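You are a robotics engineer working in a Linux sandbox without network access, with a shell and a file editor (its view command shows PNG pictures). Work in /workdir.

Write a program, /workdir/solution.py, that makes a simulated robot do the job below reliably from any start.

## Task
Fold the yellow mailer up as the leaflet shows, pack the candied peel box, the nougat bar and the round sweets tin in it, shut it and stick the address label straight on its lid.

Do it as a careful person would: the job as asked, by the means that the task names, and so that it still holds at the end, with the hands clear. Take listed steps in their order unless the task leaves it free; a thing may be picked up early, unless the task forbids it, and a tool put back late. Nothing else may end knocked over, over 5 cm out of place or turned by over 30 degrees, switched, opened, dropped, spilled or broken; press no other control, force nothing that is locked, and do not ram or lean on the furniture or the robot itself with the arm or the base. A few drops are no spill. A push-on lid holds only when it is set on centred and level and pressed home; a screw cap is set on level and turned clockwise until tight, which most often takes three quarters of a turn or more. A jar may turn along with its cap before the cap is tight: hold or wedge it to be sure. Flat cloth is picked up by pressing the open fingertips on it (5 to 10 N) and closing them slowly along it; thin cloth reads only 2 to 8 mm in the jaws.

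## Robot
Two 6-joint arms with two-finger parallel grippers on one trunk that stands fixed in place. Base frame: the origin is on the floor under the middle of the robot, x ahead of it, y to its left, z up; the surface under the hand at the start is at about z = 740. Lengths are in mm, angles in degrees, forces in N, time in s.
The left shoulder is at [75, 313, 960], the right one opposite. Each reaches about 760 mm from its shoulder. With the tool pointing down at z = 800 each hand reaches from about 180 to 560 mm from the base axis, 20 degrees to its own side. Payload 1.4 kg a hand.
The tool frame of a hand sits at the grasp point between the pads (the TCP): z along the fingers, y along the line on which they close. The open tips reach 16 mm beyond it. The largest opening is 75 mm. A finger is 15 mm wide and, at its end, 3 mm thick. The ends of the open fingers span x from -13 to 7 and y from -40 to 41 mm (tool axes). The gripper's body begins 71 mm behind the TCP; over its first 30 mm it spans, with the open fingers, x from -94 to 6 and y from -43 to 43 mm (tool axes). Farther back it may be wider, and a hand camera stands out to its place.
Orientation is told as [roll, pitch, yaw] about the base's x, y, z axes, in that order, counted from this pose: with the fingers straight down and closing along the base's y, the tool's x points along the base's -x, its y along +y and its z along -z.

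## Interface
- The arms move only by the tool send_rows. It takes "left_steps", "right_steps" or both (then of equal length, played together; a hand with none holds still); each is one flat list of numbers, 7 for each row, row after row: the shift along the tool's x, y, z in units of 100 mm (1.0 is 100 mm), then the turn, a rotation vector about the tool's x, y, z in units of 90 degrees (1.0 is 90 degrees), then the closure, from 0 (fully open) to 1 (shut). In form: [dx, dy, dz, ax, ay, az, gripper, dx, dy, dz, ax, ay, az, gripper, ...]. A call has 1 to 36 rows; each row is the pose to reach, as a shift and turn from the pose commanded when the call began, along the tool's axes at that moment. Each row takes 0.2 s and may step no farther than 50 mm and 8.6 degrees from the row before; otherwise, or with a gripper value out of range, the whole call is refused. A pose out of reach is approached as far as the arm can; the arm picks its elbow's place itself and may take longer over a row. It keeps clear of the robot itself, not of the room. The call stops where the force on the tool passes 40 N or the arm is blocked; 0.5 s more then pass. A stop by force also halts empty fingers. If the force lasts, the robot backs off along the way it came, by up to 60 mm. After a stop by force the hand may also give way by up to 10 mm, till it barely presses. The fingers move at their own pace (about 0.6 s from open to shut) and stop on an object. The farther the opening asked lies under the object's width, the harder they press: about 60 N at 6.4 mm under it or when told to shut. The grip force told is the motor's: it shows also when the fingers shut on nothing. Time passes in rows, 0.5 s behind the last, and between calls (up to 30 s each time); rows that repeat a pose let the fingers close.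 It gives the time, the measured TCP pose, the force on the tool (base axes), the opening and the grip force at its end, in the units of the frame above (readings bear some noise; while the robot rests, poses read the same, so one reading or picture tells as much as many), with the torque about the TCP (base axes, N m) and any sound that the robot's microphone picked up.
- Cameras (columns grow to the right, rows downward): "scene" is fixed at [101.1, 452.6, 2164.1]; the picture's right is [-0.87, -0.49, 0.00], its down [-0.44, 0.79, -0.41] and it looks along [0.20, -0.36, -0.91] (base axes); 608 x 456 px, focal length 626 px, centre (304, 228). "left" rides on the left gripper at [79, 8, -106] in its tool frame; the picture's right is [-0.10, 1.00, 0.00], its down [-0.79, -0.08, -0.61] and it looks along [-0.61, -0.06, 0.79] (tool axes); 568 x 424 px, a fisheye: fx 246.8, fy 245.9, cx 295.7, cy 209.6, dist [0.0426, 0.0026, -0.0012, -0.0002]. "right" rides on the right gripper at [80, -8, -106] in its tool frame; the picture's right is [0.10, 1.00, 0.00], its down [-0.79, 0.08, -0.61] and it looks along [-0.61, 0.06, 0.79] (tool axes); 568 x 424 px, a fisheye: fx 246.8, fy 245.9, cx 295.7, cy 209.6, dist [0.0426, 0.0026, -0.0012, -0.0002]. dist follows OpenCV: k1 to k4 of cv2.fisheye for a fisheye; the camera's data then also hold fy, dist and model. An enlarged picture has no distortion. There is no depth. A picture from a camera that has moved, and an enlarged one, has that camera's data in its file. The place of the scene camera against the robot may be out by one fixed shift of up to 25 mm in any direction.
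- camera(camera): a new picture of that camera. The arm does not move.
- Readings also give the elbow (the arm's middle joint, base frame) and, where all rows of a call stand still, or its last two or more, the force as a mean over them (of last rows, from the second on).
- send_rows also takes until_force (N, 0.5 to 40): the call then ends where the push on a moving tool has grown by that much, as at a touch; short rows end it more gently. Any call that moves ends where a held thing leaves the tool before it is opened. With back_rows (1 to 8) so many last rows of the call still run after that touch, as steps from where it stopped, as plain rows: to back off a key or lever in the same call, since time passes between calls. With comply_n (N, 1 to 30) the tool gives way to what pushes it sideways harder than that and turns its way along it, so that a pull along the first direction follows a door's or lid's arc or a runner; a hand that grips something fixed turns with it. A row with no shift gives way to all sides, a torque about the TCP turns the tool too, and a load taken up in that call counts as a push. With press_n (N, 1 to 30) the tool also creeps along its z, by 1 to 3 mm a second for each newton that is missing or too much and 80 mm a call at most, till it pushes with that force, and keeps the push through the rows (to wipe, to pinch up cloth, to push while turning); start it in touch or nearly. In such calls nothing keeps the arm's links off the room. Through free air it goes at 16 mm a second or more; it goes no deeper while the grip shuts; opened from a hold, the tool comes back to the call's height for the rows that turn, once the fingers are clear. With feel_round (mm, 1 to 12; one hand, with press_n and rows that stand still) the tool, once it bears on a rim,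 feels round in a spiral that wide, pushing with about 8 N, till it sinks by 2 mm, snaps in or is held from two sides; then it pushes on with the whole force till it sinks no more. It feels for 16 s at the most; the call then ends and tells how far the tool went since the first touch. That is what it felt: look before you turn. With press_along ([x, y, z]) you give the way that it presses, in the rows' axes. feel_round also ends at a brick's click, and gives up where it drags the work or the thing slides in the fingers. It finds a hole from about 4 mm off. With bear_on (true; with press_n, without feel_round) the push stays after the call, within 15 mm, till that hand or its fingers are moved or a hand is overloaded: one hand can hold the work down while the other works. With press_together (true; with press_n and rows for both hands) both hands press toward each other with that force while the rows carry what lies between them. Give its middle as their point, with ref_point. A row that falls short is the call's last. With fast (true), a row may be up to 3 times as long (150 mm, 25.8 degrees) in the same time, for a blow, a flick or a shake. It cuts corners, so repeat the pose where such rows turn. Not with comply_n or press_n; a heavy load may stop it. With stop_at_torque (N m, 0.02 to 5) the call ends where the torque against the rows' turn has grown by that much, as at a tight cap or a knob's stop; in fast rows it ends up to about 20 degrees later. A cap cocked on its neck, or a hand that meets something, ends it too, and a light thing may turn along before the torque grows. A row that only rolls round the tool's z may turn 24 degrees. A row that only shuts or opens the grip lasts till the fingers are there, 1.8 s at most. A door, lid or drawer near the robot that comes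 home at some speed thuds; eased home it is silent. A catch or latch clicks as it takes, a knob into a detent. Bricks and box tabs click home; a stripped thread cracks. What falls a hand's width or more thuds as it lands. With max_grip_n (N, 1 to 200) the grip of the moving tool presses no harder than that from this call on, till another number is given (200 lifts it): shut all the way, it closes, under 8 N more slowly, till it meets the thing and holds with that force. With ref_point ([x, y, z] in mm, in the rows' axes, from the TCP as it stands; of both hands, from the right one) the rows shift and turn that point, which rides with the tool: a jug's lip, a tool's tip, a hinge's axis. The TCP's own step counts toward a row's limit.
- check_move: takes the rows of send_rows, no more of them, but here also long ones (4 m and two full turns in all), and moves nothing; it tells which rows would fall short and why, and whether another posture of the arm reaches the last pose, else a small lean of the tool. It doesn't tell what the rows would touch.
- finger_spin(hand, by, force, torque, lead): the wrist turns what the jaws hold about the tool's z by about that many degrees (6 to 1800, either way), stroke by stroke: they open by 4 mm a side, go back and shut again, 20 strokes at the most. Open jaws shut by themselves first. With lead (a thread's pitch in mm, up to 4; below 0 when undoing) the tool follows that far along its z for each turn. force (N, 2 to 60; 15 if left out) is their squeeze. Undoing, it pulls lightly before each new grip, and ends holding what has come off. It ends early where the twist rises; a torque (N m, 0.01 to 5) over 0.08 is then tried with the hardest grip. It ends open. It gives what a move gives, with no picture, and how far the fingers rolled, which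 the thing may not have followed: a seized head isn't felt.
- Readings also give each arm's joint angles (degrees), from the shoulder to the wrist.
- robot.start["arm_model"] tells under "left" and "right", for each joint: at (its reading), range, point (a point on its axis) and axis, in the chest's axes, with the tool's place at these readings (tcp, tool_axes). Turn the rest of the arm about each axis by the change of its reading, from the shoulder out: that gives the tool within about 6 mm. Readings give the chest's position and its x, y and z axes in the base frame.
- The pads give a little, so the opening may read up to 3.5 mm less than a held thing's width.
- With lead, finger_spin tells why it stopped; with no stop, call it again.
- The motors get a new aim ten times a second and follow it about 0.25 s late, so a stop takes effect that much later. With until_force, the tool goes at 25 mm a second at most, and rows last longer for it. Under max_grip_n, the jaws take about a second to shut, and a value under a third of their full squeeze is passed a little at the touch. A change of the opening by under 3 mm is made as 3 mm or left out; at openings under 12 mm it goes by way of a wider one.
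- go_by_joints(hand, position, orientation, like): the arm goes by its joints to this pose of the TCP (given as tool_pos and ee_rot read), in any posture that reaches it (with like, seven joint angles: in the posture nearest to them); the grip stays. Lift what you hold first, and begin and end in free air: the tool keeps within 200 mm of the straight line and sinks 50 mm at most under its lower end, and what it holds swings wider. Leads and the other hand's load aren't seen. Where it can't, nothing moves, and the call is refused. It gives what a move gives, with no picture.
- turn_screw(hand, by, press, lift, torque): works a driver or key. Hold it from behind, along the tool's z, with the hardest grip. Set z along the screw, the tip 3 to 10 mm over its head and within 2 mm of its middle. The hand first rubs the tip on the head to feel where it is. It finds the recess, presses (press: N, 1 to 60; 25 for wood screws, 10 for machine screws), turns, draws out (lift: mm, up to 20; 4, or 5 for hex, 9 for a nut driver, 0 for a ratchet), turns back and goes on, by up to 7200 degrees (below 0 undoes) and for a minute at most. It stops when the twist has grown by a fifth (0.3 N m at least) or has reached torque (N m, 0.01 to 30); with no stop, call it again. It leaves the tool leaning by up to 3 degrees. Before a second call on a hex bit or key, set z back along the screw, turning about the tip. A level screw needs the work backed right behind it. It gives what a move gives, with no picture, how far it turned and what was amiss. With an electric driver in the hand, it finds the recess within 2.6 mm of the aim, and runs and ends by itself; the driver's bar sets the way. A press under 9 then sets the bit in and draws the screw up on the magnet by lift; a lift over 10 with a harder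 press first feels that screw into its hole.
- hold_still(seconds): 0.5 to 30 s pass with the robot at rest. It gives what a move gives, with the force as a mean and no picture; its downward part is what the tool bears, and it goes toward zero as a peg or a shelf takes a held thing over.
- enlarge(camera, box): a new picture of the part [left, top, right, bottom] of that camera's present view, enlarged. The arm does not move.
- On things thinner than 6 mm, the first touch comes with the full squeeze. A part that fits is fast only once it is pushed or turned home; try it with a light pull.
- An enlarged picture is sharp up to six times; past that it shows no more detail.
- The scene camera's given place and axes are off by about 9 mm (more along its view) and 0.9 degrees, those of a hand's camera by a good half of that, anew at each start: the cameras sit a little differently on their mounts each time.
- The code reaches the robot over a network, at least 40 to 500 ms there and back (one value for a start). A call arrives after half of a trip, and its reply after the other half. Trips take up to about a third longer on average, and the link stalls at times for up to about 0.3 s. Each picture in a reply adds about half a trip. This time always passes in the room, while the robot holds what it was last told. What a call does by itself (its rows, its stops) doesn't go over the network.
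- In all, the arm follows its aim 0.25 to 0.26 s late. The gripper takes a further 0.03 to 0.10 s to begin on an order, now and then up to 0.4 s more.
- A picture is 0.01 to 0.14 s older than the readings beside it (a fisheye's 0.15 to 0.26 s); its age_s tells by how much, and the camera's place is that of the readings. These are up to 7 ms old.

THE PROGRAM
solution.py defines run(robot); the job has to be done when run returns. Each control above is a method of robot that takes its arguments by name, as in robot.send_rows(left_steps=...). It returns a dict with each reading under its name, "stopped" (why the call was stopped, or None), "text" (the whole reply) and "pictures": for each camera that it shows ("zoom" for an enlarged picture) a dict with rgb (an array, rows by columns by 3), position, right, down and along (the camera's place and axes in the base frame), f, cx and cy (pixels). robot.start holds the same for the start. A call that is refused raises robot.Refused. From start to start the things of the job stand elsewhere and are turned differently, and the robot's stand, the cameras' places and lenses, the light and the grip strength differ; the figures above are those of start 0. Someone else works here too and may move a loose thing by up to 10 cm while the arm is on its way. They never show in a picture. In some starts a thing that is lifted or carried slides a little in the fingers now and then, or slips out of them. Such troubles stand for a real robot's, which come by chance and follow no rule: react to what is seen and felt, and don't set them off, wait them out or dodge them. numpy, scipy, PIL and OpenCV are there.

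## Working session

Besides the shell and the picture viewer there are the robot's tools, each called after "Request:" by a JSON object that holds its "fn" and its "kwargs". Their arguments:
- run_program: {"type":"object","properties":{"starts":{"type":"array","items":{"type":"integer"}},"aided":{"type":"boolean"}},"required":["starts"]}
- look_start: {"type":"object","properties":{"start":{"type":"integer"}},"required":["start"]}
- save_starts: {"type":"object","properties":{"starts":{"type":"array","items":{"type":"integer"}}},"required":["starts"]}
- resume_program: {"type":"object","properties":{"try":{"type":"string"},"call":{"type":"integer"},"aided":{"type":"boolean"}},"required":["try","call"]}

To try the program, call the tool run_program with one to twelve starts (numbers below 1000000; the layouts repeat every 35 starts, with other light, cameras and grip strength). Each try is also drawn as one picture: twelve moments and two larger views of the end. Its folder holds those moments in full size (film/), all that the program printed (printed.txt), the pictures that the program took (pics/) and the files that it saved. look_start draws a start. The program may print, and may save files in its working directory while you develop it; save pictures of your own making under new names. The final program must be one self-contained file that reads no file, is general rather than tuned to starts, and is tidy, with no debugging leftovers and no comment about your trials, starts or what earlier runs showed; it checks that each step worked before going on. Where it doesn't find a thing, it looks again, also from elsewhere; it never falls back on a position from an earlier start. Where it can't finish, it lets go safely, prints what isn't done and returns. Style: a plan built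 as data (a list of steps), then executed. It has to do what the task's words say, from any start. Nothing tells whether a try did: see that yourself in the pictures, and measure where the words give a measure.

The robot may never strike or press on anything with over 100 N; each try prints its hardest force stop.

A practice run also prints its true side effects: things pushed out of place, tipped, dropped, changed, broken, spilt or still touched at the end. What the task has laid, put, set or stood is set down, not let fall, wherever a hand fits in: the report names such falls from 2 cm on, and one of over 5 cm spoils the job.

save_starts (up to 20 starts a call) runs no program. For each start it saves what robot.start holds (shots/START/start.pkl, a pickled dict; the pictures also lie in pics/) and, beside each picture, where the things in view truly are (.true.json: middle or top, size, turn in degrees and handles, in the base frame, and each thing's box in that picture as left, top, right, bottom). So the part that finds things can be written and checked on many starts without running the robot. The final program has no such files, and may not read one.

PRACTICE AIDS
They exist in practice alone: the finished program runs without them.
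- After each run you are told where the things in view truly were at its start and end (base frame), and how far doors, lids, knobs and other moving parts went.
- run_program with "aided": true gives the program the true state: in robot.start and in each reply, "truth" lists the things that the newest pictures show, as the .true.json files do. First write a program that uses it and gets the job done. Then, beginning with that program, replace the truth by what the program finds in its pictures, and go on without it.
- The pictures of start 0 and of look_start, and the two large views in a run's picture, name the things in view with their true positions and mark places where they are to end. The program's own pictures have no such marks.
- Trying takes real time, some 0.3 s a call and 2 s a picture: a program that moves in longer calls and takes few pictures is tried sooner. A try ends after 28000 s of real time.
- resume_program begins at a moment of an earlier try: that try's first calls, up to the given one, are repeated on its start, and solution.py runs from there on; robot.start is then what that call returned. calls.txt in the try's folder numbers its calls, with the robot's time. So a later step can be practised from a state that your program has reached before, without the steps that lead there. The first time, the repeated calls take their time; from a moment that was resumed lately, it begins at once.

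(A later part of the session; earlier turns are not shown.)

```bash
cd /workdir; ls; ls dev; wc -l dev/*.py; cat solution.py; cat dev/harness.py
```

```text
dev
pics
runs
shots
solution.py
start0
__pycache__
base.py
ctl.py
dry.py
fold.py
geo.py
harness.py
kin.py
lid.py
mailer.py
offl.py
plan.py
show.py
stats.py
vis.py
   25 dev/base.py
  347 dev/ctl.py
   50 dev/dry.py
  295 dev/fold.py
   41 dev/geo.py
   85 dev/harness.py
   87 dev/kin.py
  118 dev/lid.py
  165 dev/mailer.py
    7 dev/offl.py
   77 dev/plan.py
   14 dev/show.py
    9 dev/stats.py
  154 dev/vis.py
 1474 total
import sys; sys.path.insert(0,'/workdir/dev')
from fold import *
from harness import *
def run(robot):
    rig=start(robot,Rig,('040',223))
    try:
        st=rig.mailer.state
        roll_side(rig,1); save(rig); lock_side(rig,1); st.update(rO=90,rT=90,rI=90,F=90,B=90); save(rig)
        let_go_wall(rig,1); park(rig,1); let_go_wall(rig,-1); park(rig,-1)
        seen(rig,'box',lid=5,tuck=8,lW=15,rW=15); save(rig)
    except Exception:
        log(traceback.format_exc())
"""Dev only: logs calls, saves the rig's state after each step so a try can be resumed."""
import pickle, os, glob, time, traceback, numpy as np
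np.set_printoptions(suppress=True, linewidth=220, precision=1)
LOG = None
def log(*a):
    print(*a, file=LOG, flush=True)
SHORT = {'front wall':'F','back wall':'B','right front ear':'rfe','left front ear':'lfe','right back ear':'rbe','left back ear':'lbe','right outer wall':'rO','left outer wall':'lO',
 'right wall top':'rT','left wall top':'lT','right inner wall':'rI','left inner wall':'lI','right lid wing':'rW','left lid wing':'lW'}
def angles(truth):
    out = []
    for t in truth or []:
        n = t['name'].replace('yellow mailer ', '')
        if 'now' in t and abs(t['now']) > 1.6: out.append(f"{SHORT.get(n, n)}={t['now']:.{int(abs(t['now'])<10)}f}")
        if t['name'] == 'yellow mailer': out.append(f"box={t['centre'][0]:.0f},{t['centre'][1]:.0f},{t['yaw']:.0f},t{t['tilt']}")
    return ' '.join(sorted(out))
class Spy:
    def __init__(s, robot, n=0):
        s._r, s.n, s.start, s.Refused, s.truth, s.t = robot, n, robot.start, robot.Refused, robot.start.get('truth'), 0
    def __getattr__(s, name):
        f = getattr(s._r, name)
        def call(**kw):
            s.n += 1
            r = f(**kw)
            s.truth = r.get('truth', s.truth); s.t = r.get('time_s', s.t)
            extra = [l for l in r['text'].split('\n') if not l.startswith(('time_s', 'left_', 'right_', 'chest', 'left joints', 'right joints', 'taken')) and 'times; it has' not in l and not l.startswith(('stops so far', 'stopped in row'))]
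            if extra or r['stopped']: log(f'   !{s.n} {name}', r['stopped'], extra)
            return r
        return call
def start(robot, Rig, state=None):
    global LOG
    LOG = open('log.txt', 'w')
    if state:
        run, n = state
        rig = pickle.load(open(glob.glob(f'/workdir/runs/{run}*/state_{n}.pkl')[0], 'rb'))
        rig.robot = Spy(robot, n); rig.__dict__.setdefault('clicks', 0)
        for a in rig.arm.values(): a.__dict__.setdefault('point', np.array([0, 0, 16.])); a.__dict__.setdefault('gap', 75 * (1 - a.__dict__.get('grip', 0)))
    else:
        rig = Rig(Spy(robot))
    return rig
def save(rig, name=''):
    spy = rig.robot; rig.robot = None; reply = rig.reply
    rig.reply = {k: v for k, v in reply.items() if k not in ('pictures', 'truth')}
    rig.view = rig.votes = None
    pickle.dump(rig, open(f'state_{spy.n}.pkl', 'wb')); rig.robot = spy
    log(f'== {name} call {spy.n} t={spy.t}', angles(spy.truth))
def note(rig, name='', hands=('left', 'right')):
    B = np.linalg.inv(rig.box); s = ''
    for h in hands:
        a = rig.arm[h]; p = B @ a.pose; g = B @ a.goal; tip = (p[:3, :3] @ a.point + p[:3, 3]).round(); lean = np.degrees(np.arctan2(-p[:2, 2], -p[2, 2]))
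        V = lambda x: ','.join(f'{k:.0f}' for k in x)
        s += f" {h[0]}:({V(tip)}) e({V(tip - (g[:3, 3] + g[:3, :3] @ a.point))}) L({V(lean)}) w{a.width:.1f} f{np.linalg.norm(rig.reply[h + '_force']):.0f}"
    record(rig)
    log(f'{rig.robot.n} {name}{s} |', angles(rig.robot.truth))
DATA = []
def record(rig):
    r = rig.reply
    DATA.append({h: dict(told=a.told.copy(), q=a.q.copy(), F=r.get(h + '_mean force', r[h + '_force']), M=r[h + '_wrist_torque']) for h, a in rig.arm.items()})
    pickle.dump(DATA, open('data.pkl', 'wb'))
def snap(rig, name, half=200, centre=(0, 40, 40), hands=()):
    import cv2
    from kin import apply
    c = np.array(centre); 
    v = rig.zoom(apply(rig.box, [c + [a * half, b * half * .8, 0] for a in (-1, 1) for b in (-1, 1)]), 0)
    ims = [v.rgb] + [cv2.resize(rig.look(h).rgb, (611, 456)) for h in hands]
    im = np.ascontiguousarray(np.hstack(ims)[:, :, ::-1]); cv2.putText(im, f'{rig.robot.n} {name}', (5, 18), 0, .6, (255, 255, 255), 2)
    cv2.imwrite(f'snap_{rig.robot.n:04d}.png', im)
    note(rig, name)
def overlay(rig, name='', hands=()):
    import cv2
    v, m = rig.view, rig.mailer
    im = np.ascontiguousarray(v.rgb[:, :, ::-1]).copy()
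    for c in m.corners(m.state, v.pose[:3, 3]): cv2.polylines(im, [np.round(v.project(c) * 16).astype(np.int32)], True, (255, 60, 0), 1, cv2.LINE_AA, 4)
    im = np.hstack([cv2.resize(im, (608, 456))] + [cv2.resize(rig.look(h).rgb[:, :, ::-1], (611, 456)) for h in hands])
    cv2.putText(im, f'{rig.robot.n} {name}', (5, 18), 0, .6, (255, 255, 255), 2)
    cv2.imwrite(f'snap_{rig.robot.n:04d}.png', im)
def seen(rig, name='', pic=True, hands=(), **spans):
    from mailer import locate
    t = time.process_time(); q = locate(rig, **spans); s = rig.mailer.state
    log(f'{rig.robot.n} SEE {name} {q} {time.process_time()-t:.1f}s', ' '.join(f'{k}={s[k]:.1f}' for k in ['x', 'y', 'yaw', *spans]), '|', angles(rig.robot.truth))
    if pic: overlay(rig, name, hands)
def attach(rig):
    from mailer import Mailer, colour_split
    from kin import apply
    rig.mailer = Mailer(rig.box)
    rig.split = colour_split(rig.zoom(np.vstack(rig.mailer.corners(rig.mailer.state)), 14), rig.mailer); log('split', rig.split)
```

```bash
cd /workdir; cat dev/ctl.py dev/geo.py
```

```text
from vis import *
import re
from collections import namedtuple

HANDS = ('left', 'right')
STIFFNESS = np.radians([80, 80, 80, 10, 10, 10.])      # N m a degree
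FRICTION = np.array([0.3, 1.0, 0.65, 0.75, 0.6, 0.55])    # degrees by which each joint trails its order


OPEN = 75.
Way = namedtuple('Way', 'pose force gap', defaults=((0, 0, 0), None))     # where to be, how to push there, the jaws' opening


class Trouble(Exception):
    """A step that can't be carried on."""


def gravity(hand, q):
    """Torque (N m) that the arm's own weight puts on each joint."""
    P, A, T = arm_frames(hand, q)
    masses = [(1.4, (P[1] + P[2]) / 2, 1), (1.0, (P[2] + P[3]) / 2, 2), (0.4, (P[3] + P[4]) / 2, 3), (0.35, P[4], 4),
              (0.65, apply(T, [-35, 0, -95]), 5)]
    return np.array([sum(9.81e-3 * m * ((c - P[j])[0] * A[j, 1] - (c - P[j])[1] * A[j, 0]) for m, c, k in masses if k >= j)
                     for j in range(6)])


def between(A, B, t):
    d = untwist(inv(A) @ B)
    return A @ twist(d * t)


def distance(A, B):
    d = untwist(inv(A) @ B)
    return np.linalg.norm(d[:3]), np.linalg.norm(d[3:])


TIP = np.array([0, 0, 16.])
BULK = np.array([(87, 0, -117, 26), (-44, 0, -166, 55), (-44, 0, -110, 32), *[(x, y, -64, 10) for x in (-90, 0) for y in (-55, 55)]])   # balls round a hand
DECK = np.array([(40, 0, 872), (120, 410, 22)])       # its middle and half its size


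class Arm:
    """One arm: what it reads, where its tool truly is, and what it was last told."""

    def __init__(self, hand, reply):
        self.hand = hand
        self.offset, self.flex, self.play = np.zeros(6), np.array([0, .1, .1, .8, .8, 0]), 0.25
        self.mount = np.eye(4)
        self.heading = np.zeros(6)
        self.slack, self.q = 0., None
        self.read(reply)
        self.told = self.reading.copy()
        self.goal, self.force, self.gap, self.point = self.pose, np.zeros(3), OPEN, TIP

    def read(self, reply):
        self.reading = rigid(rpy2R(reply[self.hand + '_ee_rot']), reply[self.hand + '_tool_pos'])
        self.width = reply[self.hand + '_grip_width']
        q = np.delete(reply[self.hand + '_joint angles'], 2)
        fine = arm_joints(self.hand, self.reading)
        q = fine if fine is not None and np.abs(fine - q).max() < 0.3 else q
        if self.q is not None:
            self.slack = float(np.clip(self.slack + (q[0] - self.q[0]) / 0.25, -1, 1))
        self.q = q

    def restart(self):
        """After a call that was cut short, the motors aim at where the arm stands."""
        self.force, self.heading = np.zeros(3), np.zeros(6)
        self.told, self.goal = self.reading.copy(), self.pose
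        self.ordered = self.aimed = self.q.copy()

    def error(self, q, slack):
        """True joint angles less the read ones, in free air."""
        return self.offset + self.flex * gravity(self.hand, q) - np.eye(6)[0] * self.play * slack

    def torque(self, q, force):
        """What each joint has to give (N m) for this push of the tool."""
        P, A, T = arm_frames(self.hand, q)
        return np.sum(np.cross(apply(T, self.point) - P, force) * A, 1) * 1e-3

    @property
    def pose(self):
        return arm_frames(self.hand, self.q + self.error(self.q, self.slack) - self.flex * self.torque(self.q, self.force))[2]

    @property
    def tip(self):
        return apply(self.pose, TIP)

    def margin(self, T):
        """What is left at a true pose to the nearest joint limit (degrees) or to the robot's deck (mm)."""
        q = arm_joints(self.hand, T)
        if q is None:
            return -99.
        parts = np.vstack([apply(T, BULK[:, :3]), arm_frames(self.hand, q)[0][3]])
        deck = np.linalg.norm(np.maximum(np.abs(parts - DECK[0]) - DECK[1], 0), axis=1) - np.r_[BULK[:, 3], 45]
        q = q - self.offset
        return float(min(*(np.minimum(q - LIMITS[:, 0], LIMITS[:, 1] - q) - [0, 0, 16, 0, 0, 0]), *deck))

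    def orders(self, ways):
        """Poses to tell the motors, so that the tool passes these true poses and pushes with these forces."""
        out, at, heading, slack = [], self.q.copy(), self.heading.copy(), self.slack
        for T, force, _ in ways:
            true = arm_joints(self.hand, T)
            if true is None:
                raise Trouble(f'the {self.hand} arm is too short for its path')
            q = true - self.error(true, slack)
            if abs(q[0] - at[0]) > 0.3:
                slack = np.sign(q[0] - at[0])
                q = true - self.error(true, slack)
            moved = np.abs(q - at) > 0.12
            heading = np.where(moved, np.sign(q - at), heading)
            at = np.where(moved, q, at)
            give = self.torque(true, force) * (1 / STIFFNESS + self.flex)
            order = np.clip(q + heading * FRICTION + give, LIMITS[:, 0] + 4, LIMITS[:, 1] - 4)
            out.append(arm_frames(self.hand, order)[2])
        self.heading, self.aimed, self.ordered = heading, q, order
        return out


class Rig:
    """Both arms and the cameras."""

    def __init__(self, robot):
        self.robot, self.reply = robot, robot.start
        self.arm = {h: Arm(h, robot.start) for h in HANDS}
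        self.scene = View(robot.start['pictures']['scene'])
        self.clicks = 0

    def take(self, reply):
        self.reply = reply
        self.clicks += sum(line.count('click') for line in reply['text'].splitlines() if line.startswith('heard'))
        for arm in self.arm.values():
            arm.read(reply)

    def wait(self, seconds):
        self.take(self.robot.hold_still(seconds=seconds))

    def move(self, speed=150., settle=0, options=None, again=3, **paths):
        """Take the tools through waypoints (one, or a list): each a true pose, or a Way."""
        dense = {}
        for h, path in paths.items():
            arm = self.arm[h]
            ways = [Way(arm.goal, arm.force, arm.gap)]
            for way in path if isinstance(path, list) else [path]:
                way = way if isinstance(way, Way) else Way(way)
                ways.append(way._replace(force=np.array(way.force, float), gap=ways[-1].gap if way.gap is None else way.gap))
            costs = [max(d / speed, a / min(speed / 3, 32), np.linalg.norm(p.force - q.force) / 20, abs(p.gap - q.gap) / 100) / 0.2
                     for p, q in zip(ways, ways[1:]) for d, a in [distance(p.pose, q.pose)]]
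            dense[h] = (ways, np.r_[0, np.cumsum(np.maximum(costs, 1e-6))])
        count = max(int(np.ceil(marks[-1] - 1e-3)) for _, marks in dense.values()) or 1
        rows = {}
        for h, (ways, marks) in dense.items():
            rows[h] = []
            for t in np.interp(np.linspace(0, marks[-1], count + 1)[1:], marks, np.arange(len(ways))):
                k = min(int(t), len(ways) - 2)
                p, q, t = ways[k], ways[k + 1], t - k
                gap = p.gap + t * (q.gap - p.gap)
                rows[h].append(Way(between(p.pose, q.pose, t), p.force + t * (q.force - p.force), q.gap if gap < 12 else gap))
        rest = self.play(rows, settle, options or {})
        if rest and again > 0:
            blocked = 'passed its limit' in self.why
            self.move(min(speed, 100) / 2 if blocked else speed, settle, options, again - (3 if blocked else 1), **rest)
        elif rest:
            raise Trouble('a hand met something in its way')

    def play(self, rows, settle, options):
        """Send the rows; where a stop on force cuts them short, tell which are left."""
        told = {h: self.arm[h].orders(ways) for h, ways in rows.items()}
        last, steps = {h: self.arm[h].told for h in rows}, []
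        for k in range(len(next(iter(rows.values())))):
            n = max(int(max(d / 48, a / 8.3)) + 1 for d, a in (distance(last[h], told[h][k]) for h in rows))
            steps += [{h: (between(last[h], told[h][k], (i + 1) / n), rows[h][k].gap, k) for h in rows} for i in range(n)]
            last = {h: told[h][k] for h in rows}
        steps += [steps[-1]] * settle
        for h, ways in rows.items():
            self.arm[h].goal, self.arm[h].force, self.arm[h].gap = ways[-1]
        for first in range(0, len(steps), 36):
            part = steps[first:first + 36]
            self.take(self.robot.send_rows(**options, **{
                h + '_steps': [float(x) for step in part for x in (*untwist(inv(self.arm[h].told) @ step[h][0]) / [100, 100, 100, 90, 90, 90],
                                                                   np.clip(1 - step[h][1] / OPEN, 0, 1))] for h in rows}))
            for h in rows:
                self.arm[h].told = part[-1][h][0]
            short = [h for h in HANDS if self.reply['stopped'] or f'{h} hand out of reach' in self.reply['text']]
            holding = {h: Way(a.goal, a.force) for h, a in self.arm.items() if h in short and h not in rows and a.force.any()}
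            for h in short:
                self.arm[h].restart()
            why = self.reply['stopped'] or ''
            row = re.search(r'row (\d+).*(passed its limit|left the tool)', why)
            if holding:
                self.move(30, again=0, **holding)
            self.why = why
            if short:
                return row and {h: rows[h][part[max(int(row[1]) - 2, 0)][h][2]:] for h in rows}

    def trim(self, hand, gain=1.):
        """In free air and at rest: learn what the motors were truly told from where the arm has got to."""
        arm = self.arm[hand]
        arm.told = arm_frames(hand, arm.ordered + gain * (arm.q - arm.aimed))[2]

    def reach(self, speed=150., within=1.5, **paths):
        """Move through free air, and correct till the fingertips are there."""
        self.move(speed, 2, **paths)
        paths = {h: self.arm[h].goal for h in paths}
        for _ in range(3):
            misses = {h: np.linalg.norm(self.arm[h].tip - apply(T, TIP)) for h, T in paths.items()}
            if max(misses.values()) > max(within, 25):
                raise Trouble('a hand met something in its way')
            for h in paths:
                self.trim(h)
            paths = {h: T for h, T in paths.items() if misses[h] > within or distance(self.arm[h].pose, T)[1] > max(within, 1.5)}
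            if not paths:
                return
            self.move(speed, 1, **paths)

    def route(self, hand, *poses):
        """Poses on the way through these ones, with the joints turning evenly between them."""
        joints = [arm_joints(hand, T) for T in (self.arm[hand].goal, *poses)]
        if any(q is None for q in joints):
            raise Trouble(f'the {hand} arm is too short for its path')
        return [arm_frames(hand, a + (b - a) * t)[2] for a, b in zip(joints, joints[1:]) for t in np.linspace(0, 1, 9)[1:]]

    def look(self, camera, box=None):
        """A new picture, with the camera where it truly is."""
        if box is None:
            view = View(self.robot.camera(camera=camera)['pictures'][camera])
        else:
            view = View(self.robot.enlarge(camera=camera, box=[int(x) for x in box])['pictures']['zoom'])
        if camera == 'scene':
            view.pose = self.scene.pose.copy()
        else:
            arm = self.arm[camera]
            view.pose = arm.pose @ arm.told_mount @ arm.mount
        return view

    def zoom(self, points, margin=10):
        """The scene camera's picture of the part where these points lie."""
        px = self.scene.project(points)
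        height, width = self.scene.rgb.shape[:2]
        low, high = np.clip(px.min(0) - margin, 0, [width - 40, height - 40]), np.clip(px.max(0) + margin, 40, [width, height])
        return self.look('scene', [*low, *high])


def tool_pose(tip, along, straight):
    """Tool pose with the fingertips' middle at `tip`, the fingers `along`, and their straight edge (the camera's side) toward `straight`."""
    z = np.asarray(along, float) / np.linalg.norm(along)
    x = np.asarray(straight, float) - z * (np.asarray(straight, float) @ z)
    x /= np.linalg.norm(x)
    return rigid(np.array([x, np.cross(z, x), z]).T, np.asarray(tip, float) - 16 * z)


def park_pose(hand):
    return tool_pose([230, -470 * SIDE[hand], 960], [0, 0, -1], [-1, 0, 0])


def survey_poses(arm, blank):
    """Poses from which a hand's camera sees the flat blank, with the joints well spread."""
    s, poses = SIDE[arm.hand], []
    out = blank[:3, 3] - [60, -300 * s, TABLE]
    out /= np.linalg.norm(out)
    across = np.cross([0, 0, s], out)
    for ahead, aside, height, lean, tilt, spin in [(-70, -60, 150, 0, 0, -40), (-110, 10, 90, 35, -20, -10), (-20, -70, 80, 25, 30, 50),
                                                   (20, 0, 110, 10, 0, 0), (40, 60, 90, 40, 15, 30), (-40, 80, 100, 15, -25, -45),
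                                                   (-60, 20, 70, 50, 20, -20), (-30, -30, 130, 0, -10, 80)]:
        R = rot(out, -s * tilt) @ rot(np.cross(out, [0, 0, 1]), lean) @ rot([0, 0, s], spin)
        T = tool_pose(blank[:3, 3] + ahead * out + aside * across + [0, 0, height], R @ [0, 0, -1], R @ -out)
        if arm.margin(T) > 8:
            poses.append(T)
    return poses


def calibrate(rig, blank, sights, tips):
    """Fit both arms' errors, the hand cameras' mounts and the blank's pose to what the cameras saw."""
    loads = [gravity(h, q) for h, q, _, _ in sights]
    usual = np.r_[np.zeros(6), [.1, .1, .8, .8], .25, np.zeros(6)]
    spread = np.r_[np.full(6, 2.), [.08, .15, .6, .6], .1, [4, 4, 10, .7, .7, .7]]

    def unpack(x):
        for h, part in zip(HANDS, x[3:].reshape(2, -1)):
            arm, p = rig.arm[h], usual + spread * part
            arm.offset, arm.flex, arm.play, arm.mount = p[:6], np.r_[0, p[6:10], 0], p[10], twist(p[11:])
        return blank @ twist([x[0] * 20, x[1] * 20, 0, 0, 0, x[2] * 1.5])

    def misfits(x):
        T, out = unpack(x), []
        for (h, q, slack, camera), load in zip(sights, loads):
            arm = rig.arm[h]
            model = arm_frames(h, q + arm.offset + arm.flex * load - np.eye(6)[0] * arm.play * slack)[2]
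            out.append(untwist(inv(model) @ T @ camera @ inv(arm.told_mount @ arm.mount)))
        return np.array(out)

    def errors(x):
        out = [np.ravel(misfits(x) / [1.2, 1.2, 1.2, .3, .3, .3]), x]
        for h, view, points, px in tips:
            arm = rig.arm[h]
            out.append(np.ravel(view.project(points, arm.told_mount @ arm.mount) - px) / 1.)
        return np.concatenate(out)

    x = least_squares(errors, np.zeros(3 + 2 * len(usual)), loss='soft_l1', f_scale=2., max_nfev=12).x
    return unpack(x), np.linalg.norm(misfits(x)[:, :3], axis=1)


def survey(rig):
    """Find the flat blank, and use it as a target to calibrate the arms and the cameras."""
    rig.reach(220, 30, **{h: park_pose(h) for h in HANDS})
    view = rig.look('scene')
    blank, score = find_blank(view)
    rig.scene.pose = fit_camera(view, blank, (8, 4, 2))[0]
    view = rig.zoom(apply(blank, np.c_[OUTLINE, 0 * OUTLINE[:, 0]]))
    rig.scene.pose, misfit, seen = fit_camera(view, blank, (6, 3, 2))
    sights, tips = [], []
    for h in HANDS:
        arm, closeups = rig.arm[h], []
        for T in survey_poses(arm, blank):
            rig.move(220, 4, **{h: T})
            raw = View(rig.robot.camera(camera=h)['pictures'][h])
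            arm.told_mount = inv(arm.reading) @ raw.told
            pose, misfit, seen = fit_camera(raw, blank, (40, 25, 12, 6, 3, 2))
            if seen.sum() > 70 and np.median(np.abs(misfit)) < 0.7:
                sights.append((h, arm.q.copy(), arm.slack, inv(blank) @ pose))
            if len(closeups) < 3:
                closeups.append(View(rig.robot.enlarge(camera=h, box=[206, 130, 386, 260])['pictures']['zoom']))
        close = closeups[0]
        close.pose, close.bright = arm.told_mount, np.max([c.bright for c in closeups], 0)
        found = fingertips(close, np.eye(4), arm.width)
        if found:
            tips.append((h, close, *found))
        rig.trim(h)
        rig.move(220, **{h: [between(arm.goal, park_pose(h), 0.4) + rigid(np.zeros((3, 3)), [0, 0, 40]) - np.diag([0, 0, 0, 1]), park_pose(h)]})
    placed, misfit = calibrate(rig, blank, sights, tips)
    rig.scene.pose = placed @ inv(blank) @ rig.scene.pose
    for arm in rig.arm.values():
        arm.goal = arm.pose
    rig.box = placed
    rig.debug = dict(sights=sights, tips=[(h, a, b) for h, _, a, b in tips], misfit=misfit)


def hand_pose(tip, straight, u=0., v=0., point=TIP):
    """Tool pose with its `point` at `tip` and its body leaning by these angles toward +u and +v."""
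    T = tool_pose(tip, [-np.tan(np.radians(u)), -np.tan(np.radians(v)), -1], straight)
    return T @ rigid(p=TIP - np.asarray(point))


def aim(tip, side, lean, azimuth=0., roll=0., point=TIP):
    """Tool pose with its `point` at `tip`, leaning toward that side (1: +u) and from there by `azimuth` toward +v; its camera is toward
    the robot, and `roll` turns the camera up."""
    R = rot([0, 0, side], azimuth) @ rot([0, side, 0], lean) @ rot([0, 0, -side], roll)
    return tool_pose(tip, R @ [0, 0, -1], R @ [0, -1, 0]) @ rigid(p=TIP - np.asarray(point))
"""Dev only: surface points of the gripper and wrist, card panels, clearances."""
from ctl import *
from scipy.spatial import cKDTree, ConvexHull
def finger_pts(width):
    P=[]
    for d in np.r_[0:70:3,76]:
        z=16-d; xl=np.interp(d,[0,48,67,76],[-6,-56,-95,-95]); t=np.interp(d,[0,10,28,45,68,76],[2.2,4,8,14,25,27])
        for x in np.linspace(xl,6,int((6-xl)/4)+2):
            for s in (-1,1):
                P+=[(x,s*width/2,z),(x,s*(width/2+t),z)]
                if x in (xl,6): P+=[(x,s*(width/2+k*t),z) for k in (.25,.5,.75)]
    return np.array(P)
def boxpts(lo,hi,step=7):
    ax=[np.linspace(a,b,int((b-a)/step)+2) for a,b in zip(lo,hi)]
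    G=np.stack(np.meshgrid(*ax),-1).reshape(-1,3)
    return G[((G==lo)|(G==hi)).any(1)]
def cyl(a,b,r,step=9):
    a,b=np.array(a,float),np.array(b,float); d=(b-a)/np.linalg.norm(b-a); e=np.cross(d,[.3,.5,.81]); e/=np.linalg.norm(e); f=np.cross(d,e)
    ring=[np.cos(t)*e+np.sin(t)*f for t in np.linspace(0,6.283,int(6.283*r/step)+2)]
    return np.array([a+(b-a)*s+r*q for s in np.linspace(0,1,int(np.linalg.norm(b-a)/step)+2) for q in ring]+[c+r*k*q for c in (a,b) for k in (.3,.65) for q in ring[::2]])
_c={}
def gripper_pts(hand,width,cam=True):
    k=(hand,round(width),cam)
    if k not in _c:
        s=SIDE[hand]; w=max(43,width/2+27)
        P=[finger_pts(width),boxpts([-95,-w,-68],[6,w,-60]),boxpts([-95,-43,-88],[6,43,-68]),cyl([-44,0,-88],[-44,0,-145],29)]
        if cam: P+=[cyl([-15,0,-123],[80,-8*s,-123],6),boxpts([72,-8*s-14,-132],[102,-8*s+14,-102])]
        _c[k]=np.vstack(P)
    return _c[k]
def arm_pts(hand,T,width=0,cam=True):
    q=arm_joints(hand,T); P,A,_=arm_frames(hand,q)
    W=P[4]; z=T[:3,2]
    out=[apply(T,gripper_pts(hand,width,cam)),cyl(W+22*z,W-35*z,30),cyl(W-30*A[4],W+ 55*SIDE[hand]*-A[4],30),cyl(P[3]-35*A[3],P[3]+35*A[3],31),cyl(P[3],W,28)]
    up=np.cross(A[2],P[3]-P[2]); up/=np.linalg.norm(up)
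    out.append(cyl(P[2]-45*up,P[3],26,14))
    return np.vstack(out)
def deck_dist(X):
    lo,hi=np.array([-80,-410,850]),np.array([160,410,893])
    return np.linalg.norm(np.maximum(np.maximum(lo-X,X-hi),0),axis=1)
def arms_dist(A,B):
    d,i=cKDTree(A).query(B); k=d.argmin(); return d[k],i[k],k
```

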